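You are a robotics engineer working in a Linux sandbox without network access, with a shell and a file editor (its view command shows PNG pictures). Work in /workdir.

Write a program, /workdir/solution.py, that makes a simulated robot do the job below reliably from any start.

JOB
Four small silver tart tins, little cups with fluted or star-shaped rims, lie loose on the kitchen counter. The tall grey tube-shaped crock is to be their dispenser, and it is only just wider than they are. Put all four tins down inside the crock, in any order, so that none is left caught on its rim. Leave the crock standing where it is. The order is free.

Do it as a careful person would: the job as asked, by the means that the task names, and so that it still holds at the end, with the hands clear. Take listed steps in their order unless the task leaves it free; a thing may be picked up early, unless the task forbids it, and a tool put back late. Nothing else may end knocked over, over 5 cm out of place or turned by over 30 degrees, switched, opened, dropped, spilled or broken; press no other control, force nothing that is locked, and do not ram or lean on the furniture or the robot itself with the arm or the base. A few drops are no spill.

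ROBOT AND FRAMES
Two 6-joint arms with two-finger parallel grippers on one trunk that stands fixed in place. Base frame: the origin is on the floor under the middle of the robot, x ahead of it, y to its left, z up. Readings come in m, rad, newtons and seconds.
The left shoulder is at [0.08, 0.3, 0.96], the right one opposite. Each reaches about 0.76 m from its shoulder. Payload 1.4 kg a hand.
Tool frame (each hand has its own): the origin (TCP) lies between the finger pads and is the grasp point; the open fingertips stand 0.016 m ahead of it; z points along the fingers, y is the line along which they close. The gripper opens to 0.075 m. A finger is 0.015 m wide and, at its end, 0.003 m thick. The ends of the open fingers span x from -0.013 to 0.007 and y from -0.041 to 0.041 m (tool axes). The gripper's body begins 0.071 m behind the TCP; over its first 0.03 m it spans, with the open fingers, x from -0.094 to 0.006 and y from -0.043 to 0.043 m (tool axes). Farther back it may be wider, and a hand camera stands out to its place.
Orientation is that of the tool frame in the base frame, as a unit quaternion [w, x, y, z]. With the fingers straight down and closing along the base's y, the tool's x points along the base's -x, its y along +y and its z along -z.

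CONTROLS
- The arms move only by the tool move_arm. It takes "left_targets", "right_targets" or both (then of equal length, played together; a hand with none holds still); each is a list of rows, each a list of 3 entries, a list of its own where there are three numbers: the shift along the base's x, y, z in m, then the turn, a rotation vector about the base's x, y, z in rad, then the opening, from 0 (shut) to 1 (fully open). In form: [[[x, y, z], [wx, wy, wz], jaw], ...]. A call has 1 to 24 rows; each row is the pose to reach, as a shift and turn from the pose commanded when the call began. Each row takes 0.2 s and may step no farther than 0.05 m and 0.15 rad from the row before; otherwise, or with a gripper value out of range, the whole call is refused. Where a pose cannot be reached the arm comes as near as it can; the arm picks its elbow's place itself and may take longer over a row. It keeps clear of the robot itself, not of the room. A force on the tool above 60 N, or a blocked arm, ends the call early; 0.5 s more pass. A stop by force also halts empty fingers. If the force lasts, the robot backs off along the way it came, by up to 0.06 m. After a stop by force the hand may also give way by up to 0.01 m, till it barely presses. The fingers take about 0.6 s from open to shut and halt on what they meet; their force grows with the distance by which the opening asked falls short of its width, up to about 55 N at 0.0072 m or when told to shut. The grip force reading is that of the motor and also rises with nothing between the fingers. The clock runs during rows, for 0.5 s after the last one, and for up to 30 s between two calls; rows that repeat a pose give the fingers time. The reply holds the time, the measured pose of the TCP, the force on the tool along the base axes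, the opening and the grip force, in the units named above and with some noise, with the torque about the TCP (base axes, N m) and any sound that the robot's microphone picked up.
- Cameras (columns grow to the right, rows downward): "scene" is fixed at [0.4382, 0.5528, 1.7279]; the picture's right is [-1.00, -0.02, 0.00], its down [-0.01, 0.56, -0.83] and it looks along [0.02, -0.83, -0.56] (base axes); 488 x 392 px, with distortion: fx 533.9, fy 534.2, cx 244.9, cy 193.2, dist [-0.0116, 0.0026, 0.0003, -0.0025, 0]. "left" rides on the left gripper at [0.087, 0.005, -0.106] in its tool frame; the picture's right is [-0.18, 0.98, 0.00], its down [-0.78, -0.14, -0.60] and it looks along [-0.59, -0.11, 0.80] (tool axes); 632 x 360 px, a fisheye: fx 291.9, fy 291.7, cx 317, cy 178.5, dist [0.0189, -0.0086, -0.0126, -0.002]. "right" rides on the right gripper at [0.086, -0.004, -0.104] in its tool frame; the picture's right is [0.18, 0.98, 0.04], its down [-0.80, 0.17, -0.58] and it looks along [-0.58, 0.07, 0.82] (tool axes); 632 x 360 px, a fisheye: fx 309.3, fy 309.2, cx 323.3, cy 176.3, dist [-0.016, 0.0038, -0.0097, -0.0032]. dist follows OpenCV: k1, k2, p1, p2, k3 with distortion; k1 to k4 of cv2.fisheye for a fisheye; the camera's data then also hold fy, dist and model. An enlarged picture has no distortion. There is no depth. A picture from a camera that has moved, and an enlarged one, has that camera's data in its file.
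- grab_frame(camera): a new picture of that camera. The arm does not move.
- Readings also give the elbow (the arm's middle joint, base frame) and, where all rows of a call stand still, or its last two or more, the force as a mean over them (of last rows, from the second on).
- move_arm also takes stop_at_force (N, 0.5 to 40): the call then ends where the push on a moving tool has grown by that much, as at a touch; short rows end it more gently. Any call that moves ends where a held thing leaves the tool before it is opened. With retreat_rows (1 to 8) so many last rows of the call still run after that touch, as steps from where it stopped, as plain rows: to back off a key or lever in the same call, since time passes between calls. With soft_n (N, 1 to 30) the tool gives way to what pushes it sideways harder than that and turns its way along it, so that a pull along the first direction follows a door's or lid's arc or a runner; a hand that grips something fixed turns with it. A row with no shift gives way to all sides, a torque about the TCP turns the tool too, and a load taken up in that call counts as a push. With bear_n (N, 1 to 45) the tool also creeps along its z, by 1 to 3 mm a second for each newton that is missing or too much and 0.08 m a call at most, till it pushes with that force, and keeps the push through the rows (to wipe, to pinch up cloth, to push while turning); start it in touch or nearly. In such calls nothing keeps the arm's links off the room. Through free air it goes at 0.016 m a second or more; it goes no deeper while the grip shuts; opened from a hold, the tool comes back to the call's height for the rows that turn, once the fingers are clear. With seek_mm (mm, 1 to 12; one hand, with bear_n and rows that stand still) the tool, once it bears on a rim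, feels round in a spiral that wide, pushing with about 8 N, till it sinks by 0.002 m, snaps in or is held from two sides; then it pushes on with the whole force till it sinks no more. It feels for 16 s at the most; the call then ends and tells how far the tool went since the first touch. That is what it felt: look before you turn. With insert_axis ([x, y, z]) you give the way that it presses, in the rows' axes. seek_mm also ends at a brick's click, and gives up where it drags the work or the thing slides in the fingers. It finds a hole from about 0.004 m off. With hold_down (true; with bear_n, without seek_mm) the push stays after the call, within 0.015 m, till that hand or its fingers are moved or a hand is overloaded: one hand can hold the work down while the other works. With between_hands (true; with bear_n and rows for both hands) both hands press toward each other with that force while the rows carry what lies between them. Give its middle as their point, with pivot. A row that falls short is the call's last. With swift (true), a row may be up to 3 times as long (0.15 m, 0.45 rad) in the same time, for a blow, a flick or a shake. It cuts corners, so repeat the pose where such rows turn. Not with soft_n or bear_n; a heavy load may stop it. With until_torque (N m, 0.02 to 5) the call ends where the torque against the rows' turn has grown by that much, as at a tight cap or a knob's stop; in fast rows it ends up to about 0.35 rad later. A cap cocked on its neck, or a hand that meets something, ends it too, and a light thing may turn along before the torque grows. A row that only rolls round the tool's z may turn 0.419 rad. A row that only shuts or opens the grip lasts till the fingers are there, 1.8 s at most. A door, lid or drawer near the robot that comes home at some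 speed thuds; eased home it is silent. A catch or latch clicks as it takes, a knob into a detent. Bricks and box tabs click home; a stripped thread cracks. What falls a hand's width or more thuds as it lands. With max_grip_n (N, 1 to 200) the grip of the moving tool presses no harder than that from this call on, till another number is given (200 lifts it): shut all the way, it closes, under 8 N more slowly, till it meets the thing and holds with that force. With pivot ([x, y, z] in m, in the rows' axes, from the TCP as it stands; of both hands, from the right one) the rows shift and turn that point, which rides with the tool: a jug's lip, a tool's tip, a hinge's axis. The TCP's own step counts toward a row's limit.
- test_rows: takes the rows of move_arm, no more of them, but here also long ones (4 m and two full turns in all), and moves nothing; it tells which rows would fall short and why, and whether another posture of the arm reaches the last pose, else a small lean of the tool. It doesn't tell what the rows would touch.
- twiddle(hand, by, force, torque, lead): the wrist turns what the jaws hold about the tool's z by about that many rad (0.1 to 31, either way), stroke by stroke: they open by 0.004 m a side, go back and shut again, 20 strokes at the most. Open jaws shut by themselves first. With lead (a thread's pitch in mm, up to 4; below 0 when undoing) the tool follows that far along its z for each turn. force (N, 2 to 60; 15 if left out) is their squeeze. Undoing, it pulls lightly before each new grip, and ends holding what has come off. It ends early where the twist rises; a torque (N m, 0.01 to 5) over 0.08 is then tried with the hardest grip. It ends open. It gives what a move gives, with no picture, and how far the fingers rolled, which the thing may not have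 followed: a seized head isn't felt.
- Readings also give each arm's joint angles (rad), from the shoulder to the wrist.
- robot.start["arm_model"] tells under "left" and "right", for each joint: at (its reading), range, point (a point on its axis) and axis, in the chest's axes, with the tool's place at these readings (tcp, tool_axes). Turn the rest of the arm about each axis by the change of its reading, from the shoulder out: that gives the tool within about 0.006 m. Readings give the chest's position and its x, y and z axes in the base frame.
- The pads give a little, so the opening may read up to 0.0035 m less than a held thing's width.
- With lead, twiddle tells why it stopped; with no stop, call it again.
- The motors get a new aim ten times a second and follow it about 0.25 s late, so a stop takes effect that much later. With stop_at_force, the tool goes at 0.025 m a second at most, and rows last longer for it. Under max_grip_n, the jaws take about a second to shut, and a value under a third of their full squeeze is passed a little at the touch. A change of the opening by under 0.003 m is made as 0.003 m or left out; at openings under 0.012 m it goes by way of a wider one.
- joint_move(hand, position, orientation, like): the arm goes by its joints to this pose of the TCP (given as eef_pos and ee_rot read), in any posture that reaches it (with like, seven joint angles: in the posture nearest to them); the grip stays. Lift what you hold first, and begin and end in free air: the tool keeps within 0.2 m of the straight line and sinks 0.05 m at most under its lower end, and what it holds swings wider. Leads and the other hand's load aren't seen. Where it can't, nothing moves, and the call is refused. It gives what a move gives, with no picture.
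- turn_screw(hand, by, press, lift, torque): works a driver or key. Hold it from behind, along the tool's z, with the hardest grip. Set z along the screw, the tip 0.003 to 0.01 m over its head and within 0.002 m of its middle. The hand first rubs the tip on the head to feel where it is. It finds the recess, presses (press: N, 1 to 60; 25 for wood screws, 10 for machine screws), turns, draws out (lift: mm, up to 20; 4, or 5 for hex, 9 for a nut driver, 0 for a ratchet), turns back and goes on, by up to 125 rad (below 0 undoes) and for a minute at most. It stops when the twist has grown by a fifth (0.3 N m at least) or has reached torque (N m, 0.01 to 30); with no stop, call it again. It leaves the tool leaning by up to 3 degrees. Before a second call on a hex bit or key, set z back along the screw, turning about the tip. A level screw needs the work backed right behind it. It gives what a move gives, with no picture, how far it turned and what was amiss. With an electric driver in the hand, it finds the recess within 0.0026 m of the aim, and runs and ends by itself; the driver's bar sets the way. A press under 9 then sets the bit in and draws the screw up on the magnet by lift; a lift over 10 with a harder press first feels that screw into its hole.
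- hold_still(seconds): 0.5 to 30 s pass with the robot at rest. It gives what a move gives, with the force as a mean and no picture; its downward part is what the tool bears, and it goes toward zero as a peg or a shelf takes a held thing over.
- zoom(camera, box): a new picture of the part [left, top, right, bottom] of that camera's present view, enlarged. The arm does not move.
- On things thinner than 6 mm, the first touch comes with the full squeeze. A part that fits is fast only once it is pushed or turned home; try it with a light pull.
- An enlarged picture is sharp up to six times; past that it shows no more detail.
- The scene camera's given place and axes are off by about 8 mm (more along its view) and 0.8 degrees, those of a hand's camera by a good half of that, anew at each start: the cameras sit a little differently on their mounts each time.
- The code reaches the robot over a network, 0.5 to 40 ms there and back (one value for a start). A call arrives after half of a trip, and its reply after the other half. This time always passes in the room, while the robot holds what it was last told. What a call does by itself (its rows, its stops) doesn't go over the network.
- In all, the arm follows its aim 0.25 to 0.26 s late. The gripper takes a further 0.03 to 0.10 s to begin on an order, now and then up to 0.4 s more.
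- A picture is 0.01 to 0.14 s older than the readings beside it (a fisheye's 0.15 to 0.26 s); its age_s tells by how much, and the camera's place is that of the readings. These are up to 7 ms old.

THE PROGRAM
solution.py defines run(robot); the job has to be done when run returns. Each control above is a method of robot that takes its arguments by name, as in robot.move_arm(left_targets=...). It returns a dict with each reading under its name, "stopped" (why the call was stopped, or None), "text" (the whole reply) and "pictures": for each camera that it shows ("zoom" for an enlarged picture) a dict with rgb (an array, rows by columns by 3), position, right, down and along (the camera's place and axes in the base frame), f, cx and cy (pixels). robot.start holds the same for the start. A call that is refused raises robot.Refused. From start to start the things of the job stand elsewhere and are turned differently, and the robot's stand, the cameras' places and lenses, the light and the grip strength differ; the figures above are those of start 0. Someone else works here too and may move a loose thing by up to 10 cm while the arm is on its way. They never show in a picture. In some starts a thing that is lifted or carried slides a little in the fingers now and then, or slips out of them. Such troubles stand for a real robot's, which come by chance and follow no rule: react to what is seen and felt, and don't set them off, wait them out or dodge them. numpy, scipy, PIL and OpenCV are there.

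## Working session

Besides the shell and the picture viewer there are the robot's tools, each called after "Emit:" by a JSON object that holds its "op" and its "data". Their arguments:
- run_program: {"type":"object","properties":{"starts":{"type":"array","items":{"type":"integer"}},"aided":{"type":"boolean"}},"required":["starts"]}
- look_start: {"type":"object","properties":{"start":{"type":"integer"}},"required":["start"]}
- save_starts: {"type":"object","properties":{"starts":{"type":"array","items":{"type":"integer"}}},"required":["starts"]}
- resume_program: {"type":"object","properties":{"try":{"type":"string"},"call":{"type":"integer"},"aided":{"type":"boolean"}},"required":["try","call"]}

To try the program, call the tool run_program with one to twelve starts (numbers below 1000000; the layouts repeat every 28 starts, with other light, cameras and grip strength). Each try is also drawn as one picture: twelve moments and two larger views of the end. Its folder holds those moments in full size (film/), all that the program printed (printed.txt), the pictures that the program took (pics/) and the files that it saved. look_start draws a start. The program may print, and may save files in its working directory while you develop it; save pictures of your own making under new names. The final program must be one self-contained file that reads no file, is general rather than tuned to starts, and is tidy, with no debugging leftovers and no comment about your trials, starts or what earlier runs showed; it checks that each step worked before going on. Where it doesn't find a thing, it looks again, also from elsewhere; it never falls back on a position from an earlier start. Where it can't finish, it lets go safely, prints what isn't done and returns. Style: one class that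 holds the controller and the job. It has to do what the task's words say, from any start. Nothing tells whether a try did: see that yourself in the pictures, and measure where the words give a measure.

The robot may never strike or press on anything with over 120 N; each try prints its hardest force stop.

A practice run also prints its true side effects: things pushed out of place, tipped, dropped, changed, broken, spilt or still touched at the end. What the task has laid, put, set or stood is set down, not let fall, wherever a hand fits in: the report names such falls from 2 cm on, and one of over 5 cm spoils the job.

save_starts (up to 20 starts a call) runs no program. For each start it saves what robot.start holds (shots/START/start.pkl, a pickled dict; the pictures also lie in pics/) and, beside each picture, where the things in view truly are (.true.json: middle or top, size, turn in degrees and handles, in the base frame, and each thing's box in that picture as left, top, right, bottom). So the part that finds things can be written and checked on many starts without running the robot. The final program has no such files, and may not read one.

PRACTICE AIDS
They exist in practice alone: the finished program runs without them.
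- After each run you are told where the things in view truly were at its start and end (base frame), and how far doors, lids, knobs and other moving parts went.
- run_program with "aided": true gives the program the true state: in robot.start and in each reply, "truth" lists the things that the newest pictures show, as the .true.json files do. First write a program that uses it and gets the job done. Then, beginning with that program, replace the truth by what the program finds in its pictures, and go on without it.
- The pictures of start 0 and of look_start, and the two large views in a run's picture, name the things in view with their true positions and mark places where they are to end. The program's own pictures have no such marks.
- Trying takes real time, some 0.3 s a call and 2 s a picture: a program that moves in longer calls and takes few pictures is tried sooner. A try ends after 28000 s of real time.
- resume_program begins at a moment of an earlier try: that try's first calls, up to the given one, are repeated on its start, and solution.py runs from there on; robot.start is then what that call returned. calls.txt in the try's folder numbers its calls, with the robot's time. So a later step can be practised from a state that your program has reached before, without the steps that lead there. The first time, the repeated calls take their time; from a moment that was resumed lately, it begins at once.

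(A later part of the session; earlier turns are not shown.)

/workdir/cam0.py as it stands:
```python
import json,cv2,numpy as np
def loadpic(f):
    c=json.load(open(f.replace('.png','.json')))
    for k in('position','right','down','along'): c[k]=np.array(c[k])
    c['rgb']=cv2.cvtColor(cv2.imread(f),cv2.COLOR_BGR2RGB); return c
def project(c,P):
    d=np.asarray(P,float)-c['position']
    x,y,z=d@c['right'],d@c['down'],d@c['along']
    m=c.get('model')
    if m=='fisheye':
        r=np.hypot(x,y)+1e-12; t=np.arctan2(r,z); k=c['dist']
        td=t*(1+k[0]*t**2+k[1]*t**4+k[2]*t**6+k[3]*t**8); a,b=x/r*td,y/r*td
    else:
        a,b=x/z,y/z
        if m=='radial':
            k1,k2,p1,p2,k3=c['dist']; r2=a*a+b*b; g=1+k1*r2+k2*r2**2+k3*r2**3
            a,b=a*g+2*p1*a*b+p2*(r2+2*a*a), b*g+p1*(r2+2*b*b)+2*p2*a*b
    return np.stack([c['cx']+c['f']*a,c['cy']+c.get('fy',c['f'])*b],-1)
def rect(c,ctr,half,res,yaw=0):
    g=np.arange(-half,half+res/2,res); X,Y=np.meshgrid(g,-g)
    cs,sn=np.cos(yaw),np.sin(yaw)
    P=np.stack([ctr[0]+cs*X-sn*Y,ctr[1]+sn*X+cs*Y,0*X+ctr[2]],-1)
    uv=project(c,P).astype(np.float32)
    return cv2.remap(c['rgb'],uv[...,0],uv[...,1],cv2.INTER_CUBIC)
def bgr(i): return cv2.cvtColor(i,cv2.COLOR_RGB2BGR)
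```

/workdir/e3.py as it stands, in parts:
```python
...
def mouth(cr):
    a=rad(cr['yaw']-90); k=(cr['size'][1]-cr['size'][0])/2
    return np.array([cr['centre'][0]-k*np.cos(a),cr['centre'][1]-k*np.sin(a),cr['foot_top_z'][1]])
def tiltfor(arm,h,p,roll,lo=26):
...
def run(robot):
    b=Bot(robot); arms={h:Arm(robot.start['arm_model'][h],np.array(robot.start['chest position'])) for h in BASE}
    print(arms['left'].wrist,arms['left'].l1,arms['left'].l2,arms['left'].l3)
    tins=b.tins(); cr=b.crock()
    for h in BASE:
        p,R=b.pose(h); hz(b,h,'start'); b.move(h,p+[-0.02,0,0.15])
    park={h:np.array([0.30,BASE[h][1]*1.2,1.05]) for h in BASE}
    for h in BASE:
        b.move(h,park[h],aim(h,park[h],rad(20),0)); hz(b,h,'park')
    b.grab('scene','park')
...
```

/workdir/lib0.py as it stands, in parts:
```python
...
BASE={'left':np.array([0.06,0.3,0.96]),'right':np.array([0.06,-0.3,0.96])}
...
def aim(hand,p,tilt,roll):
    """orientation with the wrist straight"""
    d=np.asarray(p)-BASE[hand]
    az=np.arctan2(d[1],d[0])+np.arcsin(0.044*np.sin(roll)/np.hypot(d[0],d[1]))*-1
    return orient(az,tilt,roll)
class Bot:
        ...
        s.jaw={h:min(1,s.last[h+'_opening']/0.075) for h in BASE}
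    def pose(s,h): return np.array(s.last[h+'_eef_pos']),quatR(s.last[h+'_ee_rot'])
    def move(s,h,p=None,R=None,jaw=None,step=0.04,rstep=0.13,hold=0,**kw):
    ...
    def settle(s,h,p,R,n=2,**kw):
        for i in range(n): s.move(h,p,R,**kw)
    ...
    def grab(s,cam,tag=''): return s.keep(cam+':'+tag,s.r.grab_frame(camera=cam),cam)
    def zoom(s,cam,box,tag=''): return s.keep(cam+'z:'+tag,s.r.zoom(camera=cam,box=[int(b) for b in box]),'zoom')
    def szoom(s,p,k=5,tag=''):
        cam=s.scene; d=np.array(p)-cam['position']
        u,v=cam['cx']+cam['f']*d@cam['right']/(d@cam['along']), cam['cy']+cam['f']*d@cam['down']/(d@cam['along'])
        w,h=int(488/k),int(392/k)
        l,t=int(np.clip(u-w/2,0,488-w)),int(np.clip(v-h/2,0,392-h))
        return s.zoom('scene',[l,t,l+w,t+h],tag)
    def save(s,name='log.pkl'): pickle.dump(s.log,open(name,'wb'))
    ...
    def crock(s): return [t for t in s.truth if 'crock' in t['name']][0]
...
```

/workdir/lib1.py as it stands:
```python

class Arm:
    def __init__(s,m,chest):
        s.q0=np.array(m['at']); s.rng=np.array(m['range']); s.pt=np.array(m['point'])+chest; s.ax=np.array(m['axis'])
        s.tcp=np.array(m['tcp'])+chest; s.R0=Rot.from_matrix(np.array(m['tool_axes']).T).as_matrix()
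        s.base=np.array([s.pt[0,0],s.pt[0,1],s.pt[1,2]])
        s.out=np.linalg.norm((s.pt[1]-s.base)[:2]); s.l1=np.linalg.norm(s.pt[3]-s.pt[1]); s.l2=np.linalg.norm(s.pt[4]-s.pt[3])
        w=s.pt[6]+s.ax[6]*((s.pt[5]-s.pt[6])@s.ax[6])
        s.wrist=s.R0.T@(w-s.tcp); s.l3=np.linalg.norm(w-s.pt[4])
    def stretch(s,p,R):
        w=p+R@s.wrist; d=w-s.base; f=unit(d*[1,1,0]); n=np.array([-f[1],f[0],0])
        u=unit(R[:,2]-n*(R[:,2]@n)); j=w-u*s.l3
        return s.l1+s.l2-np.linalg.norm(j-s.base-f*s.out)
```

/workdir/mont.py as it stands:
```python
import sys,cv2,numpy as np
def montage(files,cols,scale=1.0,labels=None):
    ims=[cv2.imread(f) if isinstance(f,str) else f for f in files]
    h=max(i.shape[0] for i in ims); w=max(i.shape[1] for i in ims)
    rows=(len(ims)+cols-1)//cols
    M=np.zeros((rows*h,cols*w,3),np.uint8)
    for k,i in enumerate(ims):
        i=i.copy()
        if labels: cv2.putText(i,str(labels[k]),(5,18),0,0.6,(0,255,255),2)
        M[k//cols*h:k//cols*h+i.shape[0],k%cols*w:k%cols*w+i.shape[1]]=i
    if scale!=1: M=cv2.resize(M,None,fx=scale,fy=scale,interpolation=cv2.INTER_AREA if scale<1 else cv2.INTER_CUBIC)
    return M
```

View /workdir/v/z.jpg

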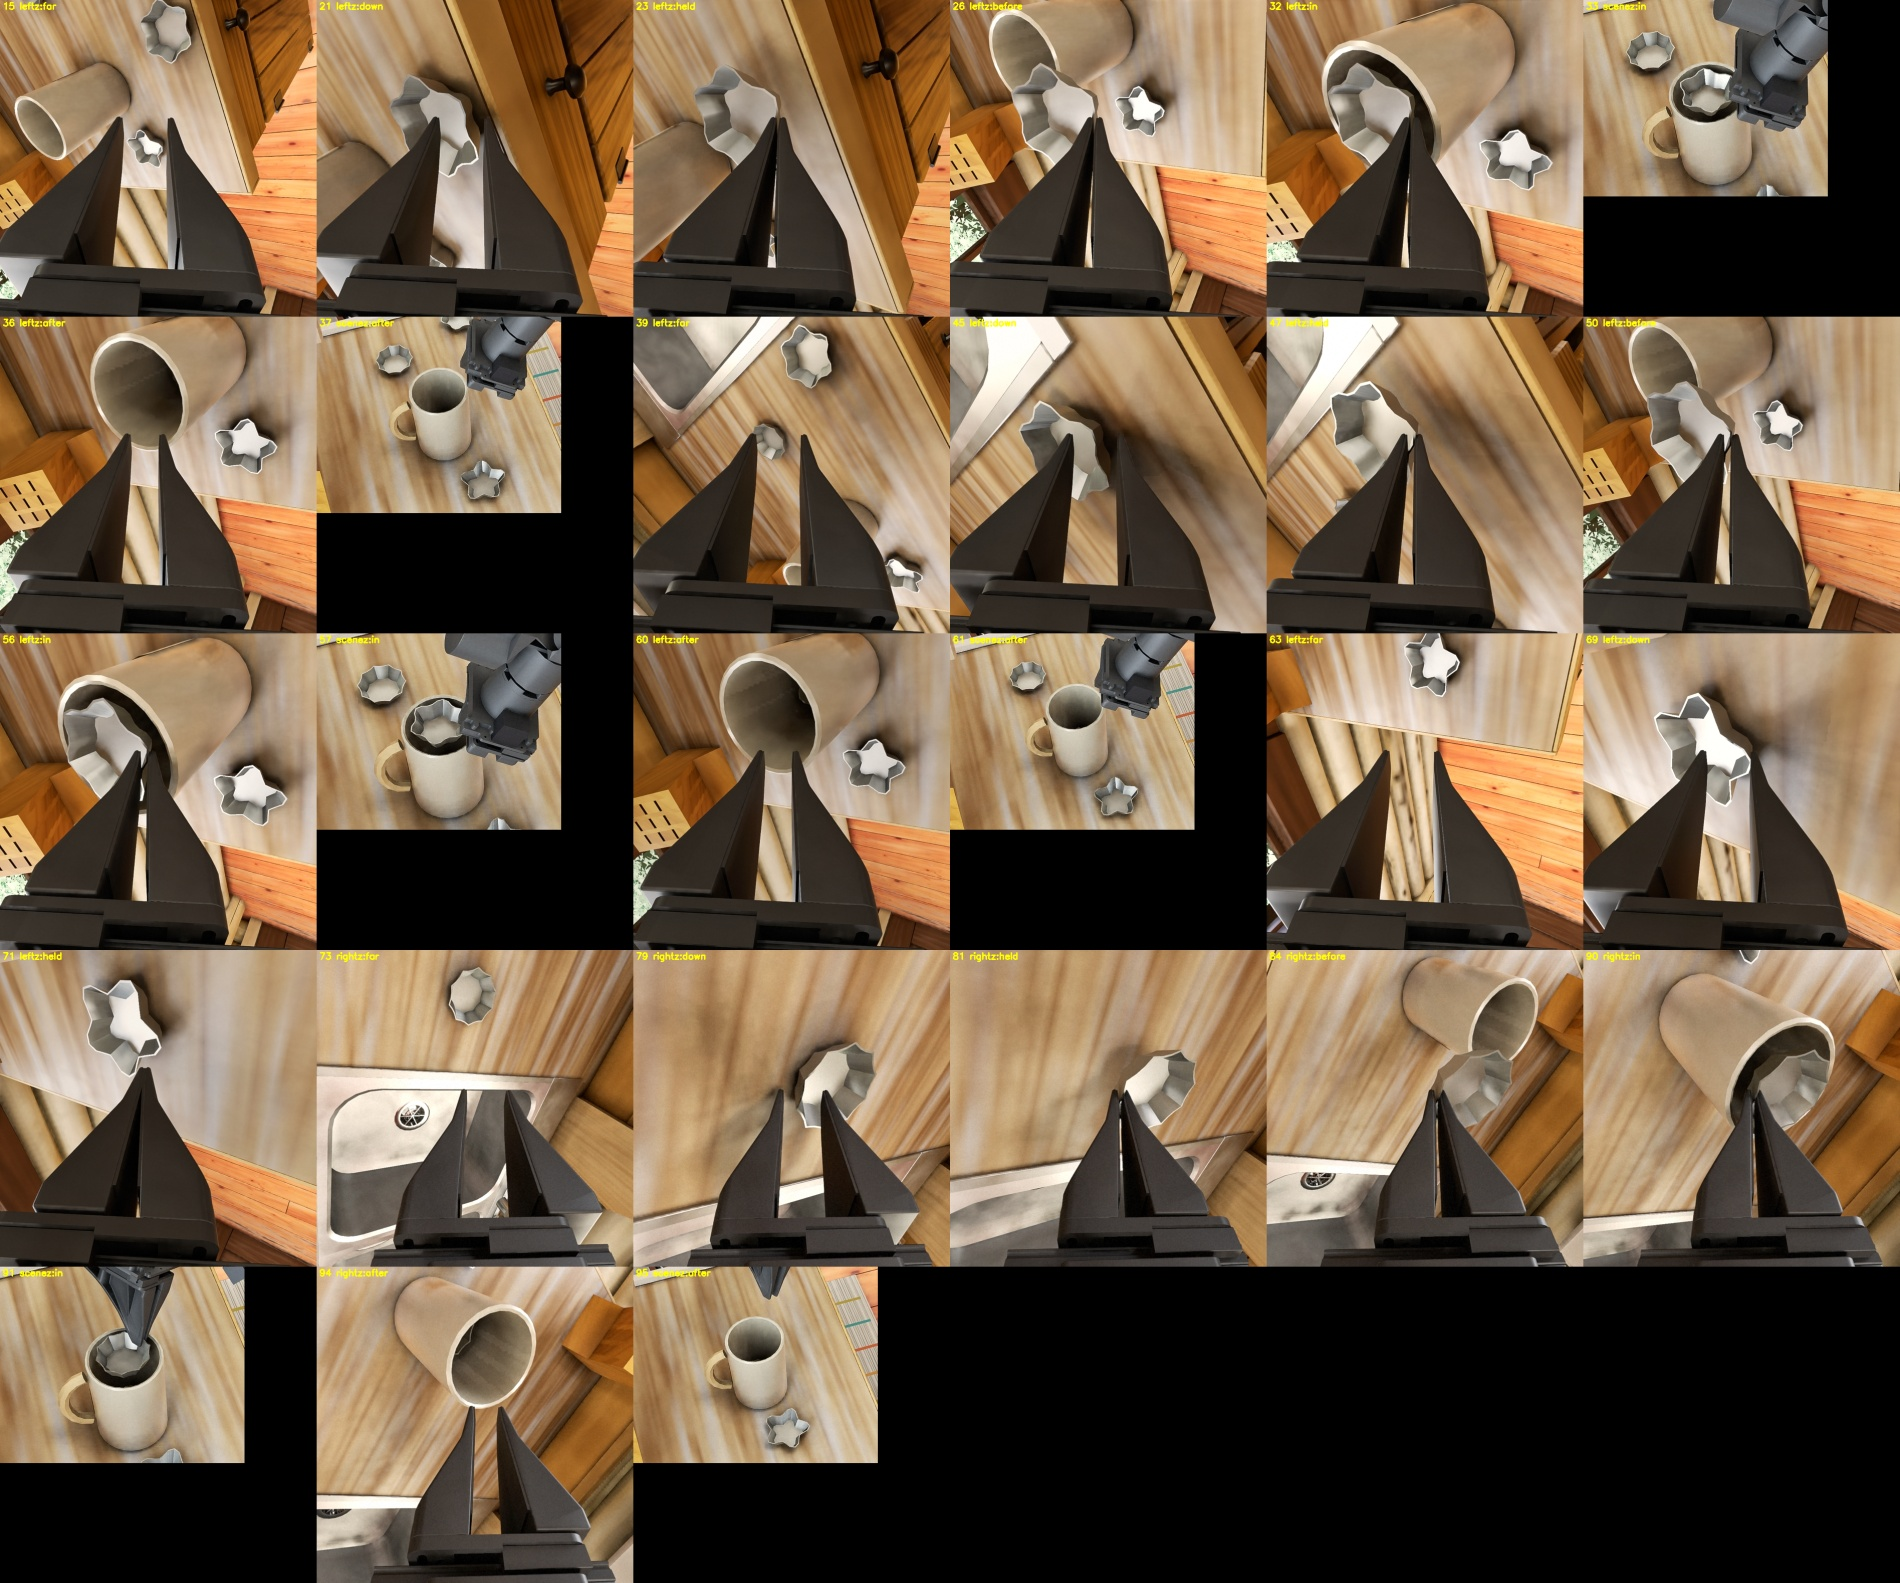

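```bash
cd /workdir; python3 - <<'E'
import pickle
from mont import *
from cam0 import *
ims=[];lab=[]
for s,tags in ((10,['leftz:after','leftz:over']),(12,['rightz:after','rightz:in']),(6,['leftz:hover','leftz:park'])):
    L=pickle.load(open(f'runs/006_start{s}/log.pkl','rb'))
    for t in tags:
        e=[e for e in L if e['tag']==t][0]; ims.append(bgr(e['pic']['rgb'])); lab.append(f'{s} {t}')
cv2.imwrite('v/z.jpg',montage(ims,3,1,lab),[1,92])
E
```

```text
(no output)
```

View /workdir/v/z.jpg

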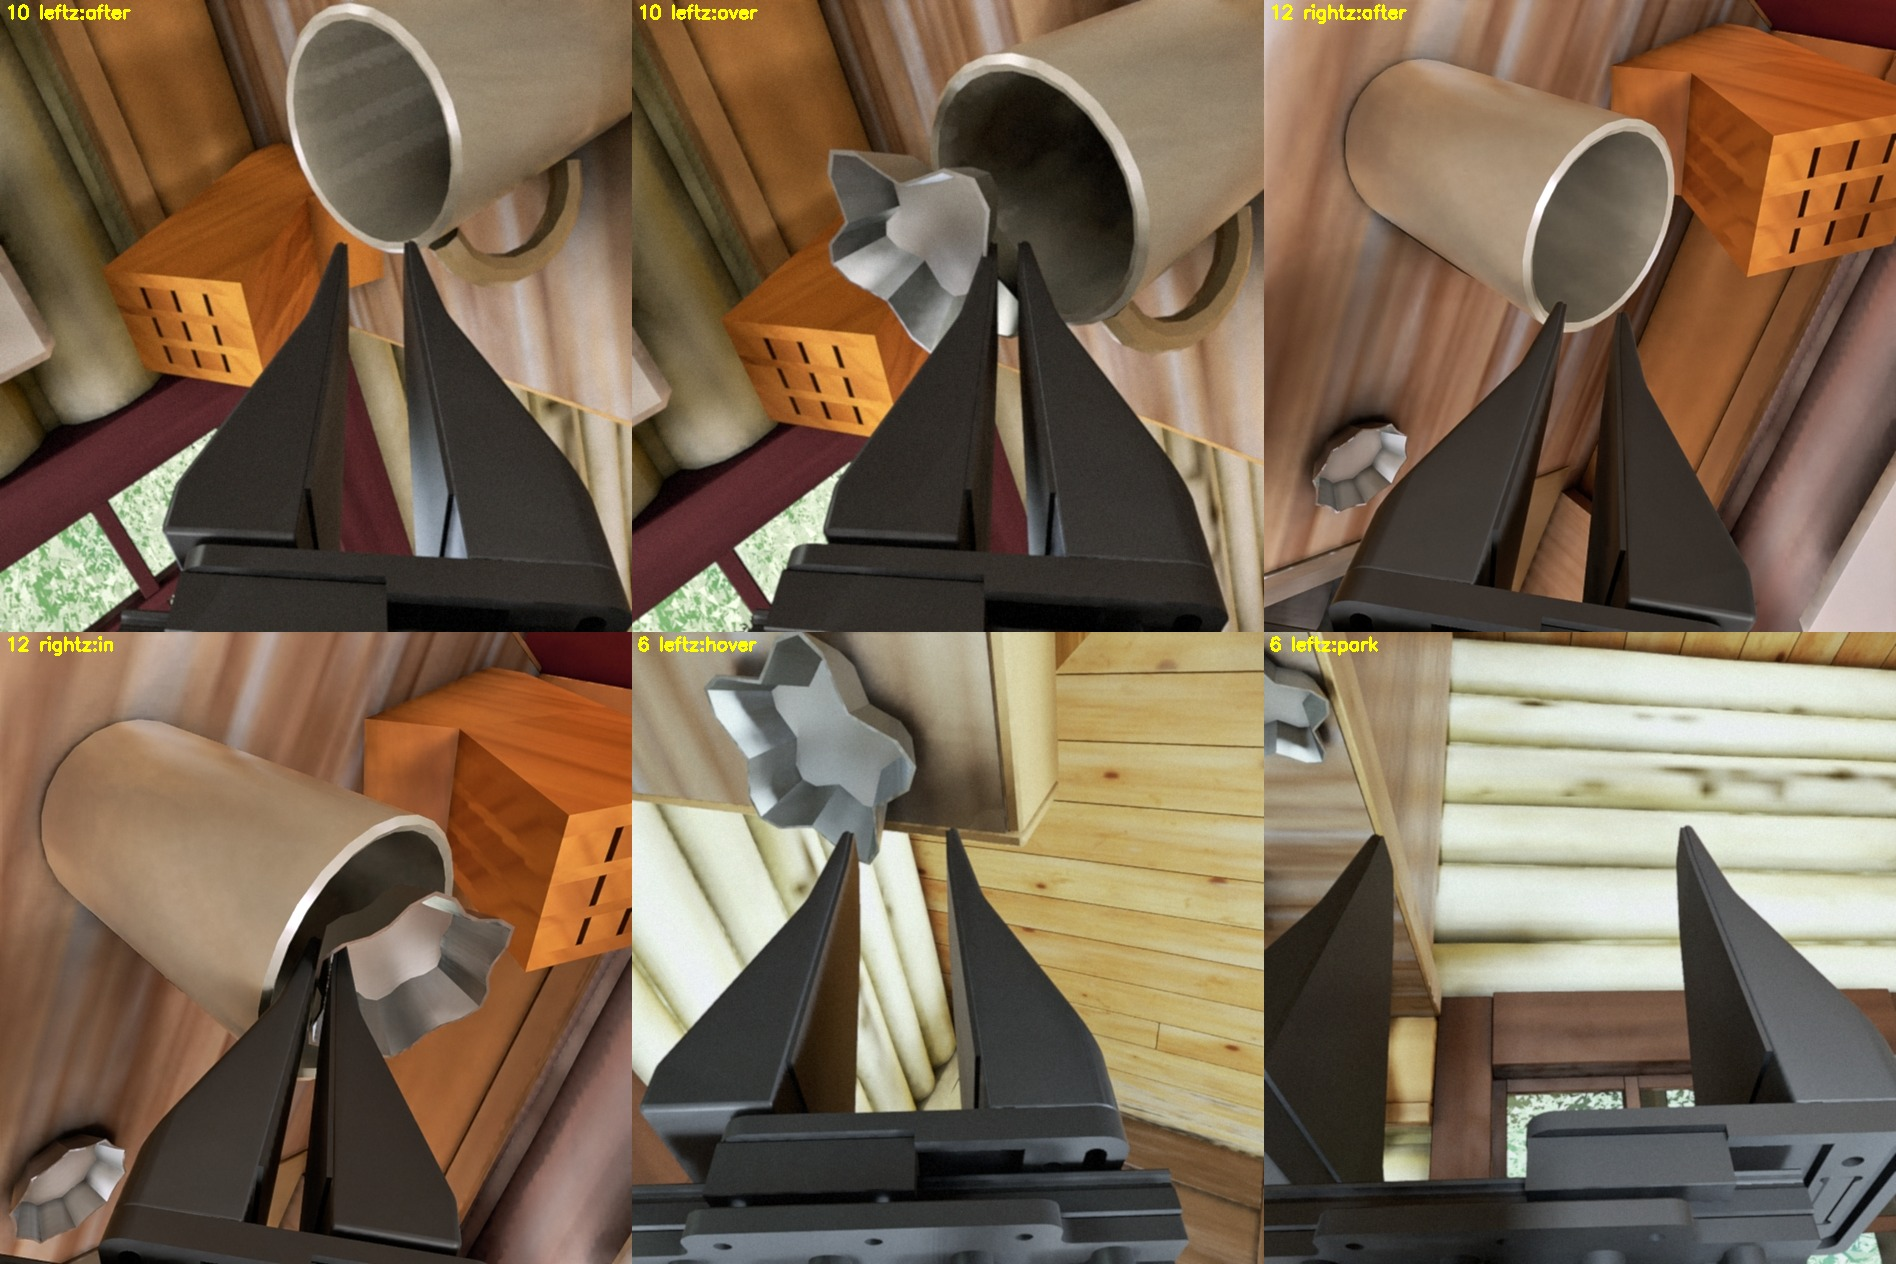

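```bash
cd /workdir; mkdir -p src; cat > src/vis.py <<'E'
from types import SimpleNamespace

import cv2
import numpy as np
from scipy.spatial.transform import Rotation

UP = np.array([0.0, 0.0, 1.0])
TIN_RIMS = {5: (0.432, 0.22), 6: (0.454, 0.12), 10: (0.457, 0.06)}
G = dict(TIN_HEIGHT=0.298, TIN_BASE=0.70, TIN_WALL=0.018, TIN_FLOOR=0.018,
         C_IN=0.60, C_OUT=0.675, C_INZ=0.0, C_OUTZ=0.0, C_BODY=0.68, C_FOOT=0.68, C_H=2.08)


def unit(v):
    v = np.asarray(v, float)
    return v / (np.linalg.norm(v, axis=-1, keepdims=True) + 1e-12)


def turn(vector):
    return Rotation.from_rotvec(vector).as_matrix()


def turn_vector(matrix):
    return Rotation.from_matrix(matrix).as_rotvec()


def frame(position=(0, 0, 0), axes=np.eye(3)):
    pose = np.eye(4)
    pose[:3, :3], pose[:3, 3] = axes, position
    return pose


def place(pose, points):
    return np.asarray(points) @ pose[:3, :3].T + pose[:3, 3]


inverse = np.linalg.inv


def ring(radius, height, count=30):
    angle = np.arange(count) * 2 * np.pi / count
    return np.column_stack([radius * np.cos(angle), radius * np.sin(angle), np.full(count, height)])


def along(corners, per_side, closed=True):
    """Points spread over the sides of a polygon, and the sides' directions there."""
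    sides = np.roll(corners, -1, 0) - corners
    if not closed:
        corners, sides = corners[:-1], sides[:-1]
    share = ((np.arange(per_side) + 0.5) / per_side)[:, None]
    return (corners[:, None] + share * sides[:, None]).reshape(-1, 3), np.repeat(unit(sides), per_side, 0)


def make_view(picture, eye_pose=None):
    if eye_pose is None:
        eye_pose = camera_pose(picture)
    tone = np.log(picture["rgb"].astype(np.float32) + 30)
    grey = tone.mean(2, keepdims=True)
    tone = cv2.GaussianBlur(grey, (0, 0), 0.8)[..., None] + 2 * cv2.GaussianBlur(tone - grey, (0, 0), 1.3)
    free = np.zeros(tone.shape[:2], np.float32)
    free[3:-3, 3:-3] = 1
    return SimpleNamespace(eye=eye_pose[:3, 3], axes=eye_pose[:3, :3], f=picture["f"], tone=tone, free=free,
                           middle=np.array([picture["cx"], picture["cy"]]), slopes=slope_tensor(tone), rgb=picture["rgb"])


def camera_pose(picture):
    axes = np.column_stack([picture[key] for key in ("right", "down", "along")])
    return frame(picture["position"], Rotation.from_matrix(axes).as_matrix())


def slope_tensor(tone):
    """Per pixel: edge energy, and the same weighted by cos and sin of twice the edge normal's angle."""
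    gx, gy = (cv2.Scharr(tone, cv2.CV_32F, a, 1 - a, scale=1 / 32) for a in (1, 0))
    xx, yy, xy = (gx * gx).mean(2), (gy * gy).mean(2), (gx * gy).mean(2)
    return np.dstack([xx + yy, xx - yy, 2 * xy])


def project(view, points):
    local = (np.asarray(points) - view.eye) @ view.axes
    return view.middle + view.f * local[..., :2] / np.maximum(local[..., 2:], 1e-3)


def sample(image, pixels):
    grid = np.clip(pixels, -9, 9999).astype(np.float32)
    return cv2.remap(image, grid, None, cv2.INTER_LINEAR) if grid.ndim == 3 else sample(image, grid[None])[0]


def tin_radius(lobes, angle):
    mean, wave = TIN_RIMS[lobes]
    return mean * (1 + wave * np.cos(lobes * angle))


def tin_edges(lobes, eye):
    """Visible edges of a tin of width 1 with the middle of its rim at the origin."""
    H, B, W = G['TIN_HEIGHT'], G['TIN_BASE'], G['TIN_WALL']
    radius = tin_radius(lobes, np.arange(30) * np.pi / 15)

    def sides_passed(points):
        ray = points[:, None] + unit(eye - points)[:, None] * np.linspace(0.04, 1, 25)[:, None]
        wall = tin_radius(lobes, np.arctan2(ray[..., 1], ray[..., 0])) * (1 + (1 - B) * ray[..., 2] / H)
        level = (ray[..., 2] < 0.02) & (ray[..., 2] > -H)
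        beyond = np.hypot(ray[..., 0], ray[..., 1]) - wall
        return (level & (beyond < 0.005)).any(1), (level & (beyond > -W - 0.005)).any(1)

    outer, way = along(ring(radius, 0), 3)
    base, base_way = along(ring(radius * B, -H), 1)
    shown = ~sides_passed(base)[0]
    edges = [np.stack([base, base, base_way], 1)[shown]]
    if eye[2] > 0:
        floor, floor_way = along(ring(radius * B - W, G['TIN_FLOOR'] - H), 2)
        edges.append(np.stack([outer, along(ring(radius - W, 0), 3)[0], way], 1))
        edges.append(np.stack([floor, floor, floor_way], 1)[~sides_passed(floor)[1]])
    else:
        edges.append(np.stack([outer, outer, way], 1)[~sides_passed(outer)[0]])
    return np.concatenate(edges)


def crock_edges(eye):
    """Visible edges of the crock, in tin widths, with the middle of its mouth at the origin."""
    inner, way = along(ring(G['C_IN'], G['C_INZ'], 72), 1)
    outer = along(ring(G['C_OUT'], G['C_OUTZ'], 72), 1)[0]
    foot = along(ring(G['C_FOOT'], -G['C_H'], 72), 1)[0]
    front = foot[:, :2] @ eye[:2] > G['C_FOOT'] ** 2
    edges = [np.stack([inner, inner, way], 1), np.stack([inner, outer, way], 1), np.stack([foot, foot, way], 1)[front][::2]]
    spread = np.arccos(min(1, G['C_BODY'] / np.hypot(*eye[:2])))
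    for angle in np.arctan2(eye[1], eye[0]) + np.array([-spread, spread]):
        out = np.array([np.cos(angle), np.sin(angle), 0])
        side, side_way = along(np.array([out * G['C_BODY'] - 0.15 * UP, out * G['C_FOOT'] - G['C_H'] * UP]), 16, False)
        edges.append(np.stack([side, side, side_way], 1))
    return np.concatenate(edges)


def edges_of(kind, eye):
    return crock_edges(eye) if kind == 'crock' else tin_edges(kind, eye)


EDGE = 0.012


def edge_profiles(view, edges, steps):
    """How clearly each model edge shows at each sideways pixel step; also the edges' picture normals."""
    first, second = project(view, edges[:, 0]), project(view, edges[:, 1])
    way = unit(project(view, edges[:, 0] + 1e-4 * edges[:, 2]) - first)
    normal = way[:, ::-1] * [1, -1]
    half = np.abs(((second - first) * normal).sum(1)) / 2
    half = np.where(half > 0, np.maximum(half, 1.1), 0)[:, None]
    cos2, sin2 = (normal[:, 0] ** 2 - normal[:, 1] ** 2)[:, None], (2 * normal[:, 0] * normal[:, 1])[:, None]
    profile = 0
    for side in (-1, 1):
        pixels = (first + second)[:, None] / 2 + (steps + side * half)[..., None] * normal[:, None]
        slopes = sample(view.slopes, pixels)
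        energy = 2.5 * (slopes[..., 1] * cos2 + slopes[..., 2] * sin2) - 1.5 * slopes[..., 0]
        profile = profile + np.maximum(energy, 0) ** 0.25 * sample(view.free, pixels) / 2
    return profile ** 2, normal


def edge_peaks(view, edges, reach):
    steps = np.arange(-reach, reach + 0.1, 0.5)
    profile, normal = edge_profiles(view, edges, steps)
    crest = profile >= cv2.dilate(profile, np.ones((1, 5)))
    crest[:, [0, -1]] = False
    rival = cv2.dilate(profile, np.ones((1, 21)))
    return steps, crest * profile ** 2 / (profile ** 2 + EDGE ** 2) * profile / (rival + 1e-9), normal


def shown_edges(view, model, pose, size):
    edges = model(place(inverse(pose), view.eye) / size) @ pose[:3, :3].T
    edges[:, :2] = edges[:, :2] * size + pose[:3, 3]
    shown = sample(view.free, project(view, edges[:, 0])) > 0.9
    return edges[shown], shown.mean()


def fit(view, model, pose, size, slack, reaches=(10, 6, 4)):
    """Moves a model's pose until its edges lie on the picture's. slack: how far (m, rad) it may be off."""
    start, pose = pose, pose.copy()
    prior = np.diag(np.repeat(slack, 3) ** -2.0)
    for reach in reaches:
        edges, shown = shown_edges(view, model, pose, size)
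        if len(edges) < 20:
            return SimpleNamespace(pose=pose, quality=0.0, shown=0.0)
        steps, peaks, normal = edge_peaks(view, edges, reach)
        points = edges[:, :2].mean(1)
        local = (points - view.eye) @ view.axes
        pull = np.column_stack([normal, -(normal * local[:, :2]).sum(1) / local[:, 2]])
        pull = view.f / local[:, 2:] * pull @ view.axes.T
        jacobian = np.hstack([pull, np.cross(points - pose[:3, 3], pull)])
        moved = np.r_[pose[:3, 3] - start[:3, 3], turn_vector(pose[:3, :3] @ start[:3, :3].T)]
        change = np.zeros(6)
        for blur in reach * np.geomspace(0.45, 0.2, 6):
            belief = peaks * np.exp(-0.5 * ((steps - (jacobian @ change)[:, None]) / blur) ** 2)
            mass = belief.sum(1) + 1e-9
            weighted = jacobian.T * (mass / (mass + 0.3) / (2 * blur) ** 2)
            change = np.linalg.solve(weighted @ jacobian + prior, weighted @ (belief @ steps / mass) - prior @ moved)
        pose = frame(pose[:3, 3] + change[:3], turn(change[3:]) @ pose[:3, :3])
    edges, shown = shown_edges(view, model, pose, size)
    if len(edges) < 20:
        return SimpleNamespace(pose=pose, quality=0.0, shown=0.0)
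    steps, peaks, _ = edge_peaks(view, edges, 6)
    support = (peaks * np.exp(-0.5 * (steps / TOL) ** 2)).max(1)
    return SimpleNamespace(pose=pose, quality=support.mean(), shown=shown, edges=edges, support=support)

TOL = 1.0
E
cat > dev.py <<'E'
import sys,pickle,re,glob,time
sys.path.insert(0,'src')
import vis
from vis import *
from mont import montage
from functools import partial
rad=np.radians
def mouth(cr):
    a=rad(cr['yaw']-90); k=(cr['size'][1]-cr['size'][0])/2
    return np.array([cr['centre'][0]-k*np.cos(a),cr['centre'][1]-k*np.sin(a),cr['foot_top_z'][1]])
def tool(e,h):
    q=e['state'][h+'_ee_rot']; return frame(e['state'][h+'_eef_pos'],Rotation.from_quat([q[1],q[2],q[3],q[0]]).as_matrix())
def draw(view,res,size=300,pad=1.3,txt=''):
    im=cv2.cvtColor(view.rgb,cv2.COLOR_RGB2BGR)
    if res is None or not hasattr(res,'edges'):
        im=cv2.resize(im,(size,size),interpolation=cv2.INTER_AREA)
    else:
        a=project(view,res.edges[:,0]); b=project(view,res.edges[:,1])
        c=(a.min(0)+a.max(0))/2; k=size/((a.max(0)-a.min(0)).max()*pad)
        M=np.array([[k,0,size/2-k*c[0]],[0,k,size/2-k*c[1]]])
        im=cv2.warpAffine(im,M,(size,size),flags=cv2.INTER_CUBIC)
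        for P in (a,b):
            for p,s in zip(P@M[:,:2].T+M[:,2],res.support):
                cv2.circle(im,(int(p[0]*8),int(p[1]*8)),7,(0,255,0) if s>0.4 else (0,0,255),-1,cv2.LINE_AA,3)
    cv2.putText(im,txt,(3,14),0,0.45,(0,0,0),3); cv2.putText(im,txt,(3,14),0,0.45,(0,255,255),1)
    return im
E
cat >> src/vis.py <<'E'


def plane_field(views, plane, half, cell):
    """Edge directions of the pictures, laid out on a plane as if seen from straight above it."""
    xs, ys = (np.arange(-int(h / cell), int(h / cell) + 1) * cell for h in half)
    grid = place(plane, np.dstack([*np.meshgrid(xs, ys), np.zeros((len(ys), len(xs)))]))
    field = np.zeros((len(ys), len(xs), 2), np.float32)
    for view in views:
        pixels = project(view, grid)
        free = cv2.erode(sample(view.free, pixels), np.ones((5, 5))) > 0.9
        per_cell = cell * view.f / np.linalg.norm(plane[:3, 3] - view.eye)
        tone = cv2.GaussianBlur(view.tone, (0, 0), max(0.3, 0.35 * per_cell))
        slopes = cv2.GaussianBlur(slope_tensor(sample(tone, pixels)), (0, 0), 0.7)
        level = slopes[..., 0] + 0.5 * cv2.GaussianBlur(slopes[..., 0], (0, 0), 2.5) + (1.5 * EDGE) ** 2
        field[free] = (slopes[..., 1:] / level[..., None])[free]
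    return cv2.GaussianBlur(field, (0, 0), 0.7), grid


def outlines(kind):
    """The rim of a kind of thing in all its distinct turns: (turn, points, directions)."""
    if kind == 'crock':
        return [(0.0, *(np.vstack(part) for part in zip(*(along(ring(r, 0, 90), 1) for r in (G['C_IN'], G['C_IN'], G['C_OUT'])))))]
    points, ways = along(ring(tin_radius(kind, np.arange(30) * np.pi / 15) - G['TIN_WALL'] / 2, 0), 4)
    yaws = np.linspace(0, 2 * np.pi / kind, 60 // kind, endpoint=False)
    return [(yaw, points @ turn(yaw * UP).T, ways @ turn(yaw * UP).T) for yaw in yaws]


def search_plane(views, plane, half, kinds, size, scales, count):
    """The likeliest rims in a plane: (score, kind, pose), each at the depth at which it has the given size."""
    cell = size / 60
    field, grid = plane_field(views, plane, np.add(half, 50 * cell), cell)
    grid = grid[50:-50, 50:-50]
    best, which, shapes = np.full(grid.shape[:2], -1, np.float32), np.zeros(grid.shape[:2], int), []
    for kind in kinds:
        for yaw, points, ways in outlines(kind):
            votes = np.column_stack([ways[:, 1] ** 2 - ways[:, 0] ** 2, -2 * ways[:, 0] * ways[:, 1]]) / len(ways)
            for scale in scales:
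                stamp = np.zeros((101, 101, 2), np.float32)
                cells = np.rint(points * scale * size / cell + 50).astype(int)
                np.add.at(stamp, (cells[:, 1], cells[:, 0]), votes)
                score = cv2.matchTemplate(field, stamp, cv2.TM_CCORR)
                which[score > best] = len(shapes)
                np.maximum(best, score, out=best)
                shapes.append((kind, yaw, scale))
    found, eye = [], views[0].eye
    for _ in range(count):
        row, column = np.unravel_index(best.argmax(), best.shape)
        kind, yaw, scale = shapes[which[row, column]]
        found.append((best[row, column], kind, frame(eye + (grid[row, column] - eye) / scale, plane[:3, :3] @ turn(yaw * UP))))
        cv2.circle(best, (int(column), int(row)), 12, -1, -1)
    return found
E
cat > t1.py <<'E'
from dev import *
ims=[];data=[]
for s in (55,6,10,12):
    L=pickle.load(open(f'runs/006_start{s}/log.pkl','rb'))
    tr=[e for e in L if e['tag']=='scene:park'][0]['truth']
    tins=[t for t in tr if t['name']=='tart tin']; cr=[t for t in tr if 'crock' in t['name']][0]
    size=cr['size'][2]/2.08
    for e,t in zip([e for e in L if e['tag'] in('scenez:tin','scenez:crock')],tins+[cr]):
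        v=make_view(e['pic']); c=np.array(t['centre'][:2]+[t['foot_top_z'][1]]) if t is not cr else mouth(cr)
        t0=time.time()
        sc,kind,pose=search_plane([v],frame(c),(0.04,0.04),['crock'] if t is cr else [5,6,10],size,[0.96,1,1.04],1)[0]
        t1=time.time()
        r=fit(v,partial(edges_of,kind),pose,size,(0.03,0.05))
        k=np.linalg.norm(c-v.eye)/np.linalg.norm(r.pose[:3,3]-v.eye)
        print(s,kind,'%.2f q %.2f scale %.3f'%(sc,r.quality,k),np.round((v.eye+(r.pose[:3,3]-v.eye)*k-c)*1000),np.degrees(r.pose[:2,2]).round(1),'%.2f %.2f'%(t1-t0,time.time()-t1))
        ims.append(draw(v,r,380,1.15,f'{s} {kind} {r.quality:.2f}')); data.append((e['pic'],kind,r.pose,size,c))
cv2.imwrite('v/z.jpg',montage(ims,5))
pickle.dump(data,open('v/scenefits.pkl','wb'))
E
python3 t1.py
```

```text
55 6 0.64 q 0.69 scale 1.035 [-2. -3.  3.] [ 0.2 -0.6] 0.15 0.01
55 10 0.67 q 0.73 scale 1.017 [-4. -3.  3.] [0.7 2.9] 0.14 0.00
55 5 0.46 q 0.64 scale 1.067 [-3. -6.  4.] [1.4 4.5] 0.14 0.00
55 6 0.59 q 0.73 scale 1.021 [-2. -5.  4.] [1.2 3.1] 0.14 0.00
55 crock 0.61 q 0.73 scale 0.998 [-4. -5.  4.] [0.7 2.4] 0.01 0.01
6 6 0.60 q 0.69 scale 1.038 [ 1. -9. -4.] [-2.5 -1.2] 0.14 0.00
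6 10 0.62 q 0.70 scale 1.041 [ 1. -9. -4.] [-1.6 -0.2] 0.14 0.00
6 5 0.44 q 0.60 scale 1.064 [ 1. -7. -6.] [-1.7 -3.5] 0.14 0.00
6 6 0.55 q 0.68 scale 1.033 [ 1. -8. -5.] [-2.1 -2. ] 0.14 0.01
6 crock 0.55 q 0.69 scale 1.003 [ 3. -7. -4.] [-2.  -1.8] 0.01 0.01
10 6 0.60 q 0.58 scale 1.015 [ 9. -4. -4.] [-1.  -3.4] 0.15 0.00
10 10 0.65 q 0.65 scale 1.025 [ 7. -5. -3.] [-0.  -0.2] 0.15 0.00
10 5 0.47 q 0.56 scale 1.066 [13. -4. -8.] [-0.8 -1.7] 0.14 0.00
10 6 0.55 q 0.54 scale 1.010 [11. -4. -6.] [ 0.1 -2.8] 0.14 0.00
10 crock 0.70 q 0.71 scale 0.997 [ 9. -5. -5.] [-0.5 -1.1] 0.01 0.00
12 6 0.55 q 0.61 scale 1.033 [-8. -9. 12.] [0.1 2. ] 0.15 0.00
12 10 0.30 q 0.39 scale 1.042 [-8. -9. 11.] [-0.3 -0.8] 0.14 0.00
12 5 0.42 q 0.45 scale 1.072 [-10.  -9.  11.] [2.6 5.2] 0.14 0.00
12 6 0.64 q 0.62 scale 1.032 [-8. -9. 12.] [0.6 1.4] 0.14 0.00
12 crock 0.65 q 0.68 scale 1.014 [-9. -8.  9.] [0.2 2.2] 0.01 0.00
```

View /workdir/v/z.jpg

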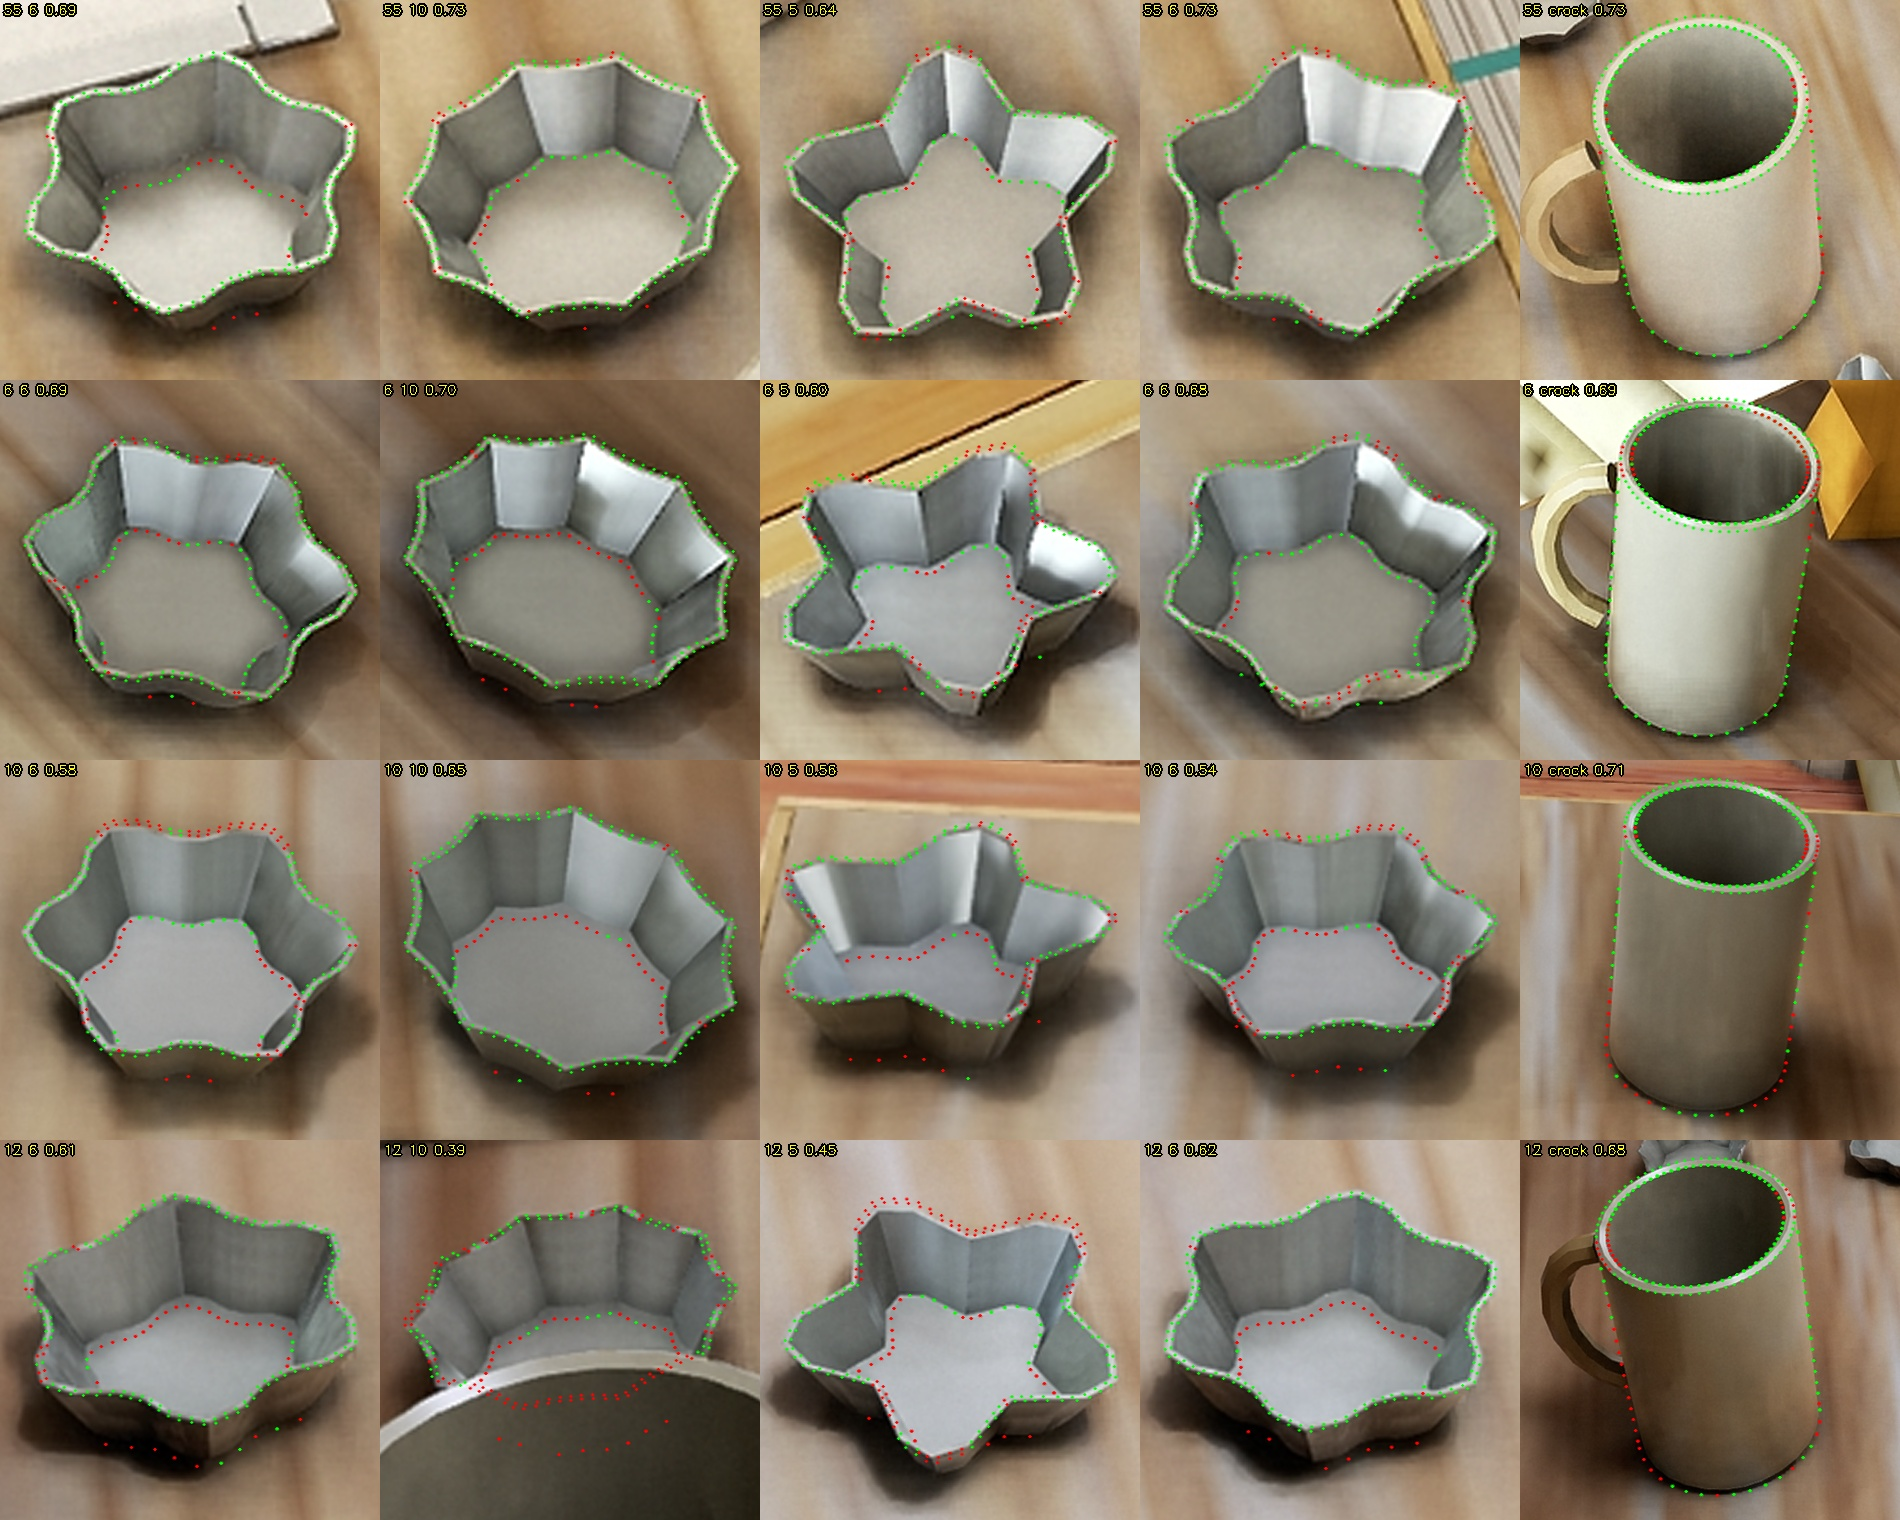

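```bash
cd /workdir; cat > e4.py <<'E'
import builtins
_f=open('out.txt','w')
def print(*a): builtins.print(*a,file=_f,flush=True)
def near(b,p):
    return min(b.tins(),key=lambda t:np.linalg.norm(np.array(t['centre'])-p))
def mouth(cr):
    a=rad(cr['yaw']-90); k=(cr['size'][1]-cr['size'][0])/2
    return np.array([cr['centre'][0]-k*np.cos(a),cr['centre'][1]-k*np.sin(a),cr['foot_top_z'][1]])
def tiltfor(arm,h,p,roll,lo=26):
    for t in range(lo,80):
        if arm.stretch(p,aim(h,p,rad(t),roll))>0.012: return rad(t)
    return rad(65)
def hz(b,h,tag): b.zoom(h,[156,0,476,320],tag)
class Tap:
    def __init__(s,r): s.r=r; s.calls=[]; s.start=r.start
    def __getattr__(s,k): return getattr(s.r,k)
    def move_arm(s,**kw):
        o=s.r.move_arm(**kw); s.calls.append((kw,{k:v for k,v in o.items() if k not in('pictures','truth')})); return o
def swing(b,h,q,R,**kw):
    p,_=b.pose(h); d0=p-BASE[h]; d1=q-BASE[h]
    m=unit(unit(d0*[1,1,0])+unit(d1*[1,1,0]))*0.33+BASE[h]; m[2]=max(p[2],q[2])
    b.move(h,m,aim(h,m,rad(15),0),**kw); b.move(h,q,R)
def run(robot):
    robot=Tap(robot)
    b=Bot(robot); arms={h:Arm(robot.start['arm_model'][h],np.array(robot.start['chest position'])) for h in BASE}
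    for h in BASE:
        p,R=b.pose(h); b.move(h,p+[-0.01,0,0.15]); hz(b,h,'up')
    park={h:BASE[h]+np.array([0.07,np.sign(BASE[h][1])*0.26,0.08]) for h in BASE}
    for h in BASE:
        swing(b,h,park[h],aim(h,park[h],0,0)); hz(b,h,'park')
    b.grab('scene','park'); tins=b.tins(); cr=b.crock()
    for r in range(3):
        for c in range(3): b.zoom('scene',[c*156,r*125,c*156+176,r*125+142],'tile')
    for t in tins: b.szoom(t['centre'],6,'tin')
    b.szoom(cr['centre'],3.3,'crock')
    for h in BASE:
        arm=arms[h]; top=mouth(cr)
        if np.linalg.norm((top-BASE[h])[:2])>0.72: continue
        t=min(tins,key=lambda t:np.linalg.norm(t['centre']-BASE[h])); c=np.array(t['centre']); tins.remove(t)
        d=c-BASE[h]; e=top-BASE[h]
        roll=rad(90)*(1 if int(c[0]*1000)%2 else -1)
        tilt=tiltfor(arm,h,c-unit(d)*0.028+[0,0,0.02],roll)
        R=aim(h,c,tilt,roll)
        swing(b,h,c-R[:,2]*0.2,R,jaw=0.3); hz(b,h,'far')
        t=near(b,c); c=np.array(t['centre']); d=c-BASE[h]
        tilt=tiltfor(arm,h,c-unit(d)*0.028+[0,0,0.02],roll)
        R=aim(h,c,tilt,roll); f=unit(R[:,2]*[1,1,0])
        g=np.array([c[0],c[1],t['foot_top_z'][1]])-f*(t['size'][0]/2-0.001)
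        for k in (0.11,0.045,0.015,0):
            b.move(h,g-R[:,2]*k,R); hz(b,h,'hover')
        b.move(h,g,R)
        b.move(h,jaw=0,max_grip_n=20,hold=3); op=b.last[h+'_opening']
        p,R=b.pose(h)
        b.move(h,p+[0,0,0.05]); p,R=b.pose(h)
        hz(b,h,'held'); t=near(b,p)
        off=R.T@(np.array(t['centre'])-p)
        print('HELD',h,'tilt',np.degrees(tilt).round(),'open',op,'off',np.round(off*1000,1),'tintilt',t['tilt'])
        b.move(h,p+[0,0,0.13]-f*0.03)
        if op>0.0003:
            b.szoom(top,4,'crock2'); cr=b.crock(); top=mouth(cr)
            tilt=tiltfor(arm,h,top-unit(e)*0.03+[0,0,0.045],roll)
            R=aim(h,top,tilt,roll); f=unit(R[:,2]*[1,1,0])
            b.move(h,top+[0,0,0.07]-f*0.08,R); hz(b,h,'before')
            b.move(h,top+[0,0,0.04]-R@off,R)
            for k in range(2):
                p,_=b.pose(h)
                hz(b,h,'over'); t=near(b,p)
                if b.last[h+'_opening']<0.0003: print('LOST',t); break
                want=p+top-t['centre']; want[2]=p[2]+top[2]+(0.008,-0.012)[k]-(t['centre'][2]-0.01*np.cos(rad(t['tilt']))-0.023*np.sin(rad(t['tilt'])))
                b.settle(h,want,R)
            hz(b,h,'in')
            b.move(h,jaw=0.014/0.075,hold=2)
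            p,R=b.pose(h)
            b.move(h,p-R[:,2]*0.05+[0,0,0.01]); hz(b,h,'after')
        swing(b,h,park[h],aim(h,park[h],0,0),jaw=1)
    b.grab('scene','end')
    b.save(); pickle.dump(({k:v for k,v in robot.start.items() if k!='pictures'},robot.calls),open('calls.pkl','wb'))
E
cat lib0.py lib1.py e4.py > solution.py
```

```text
(no output)
```

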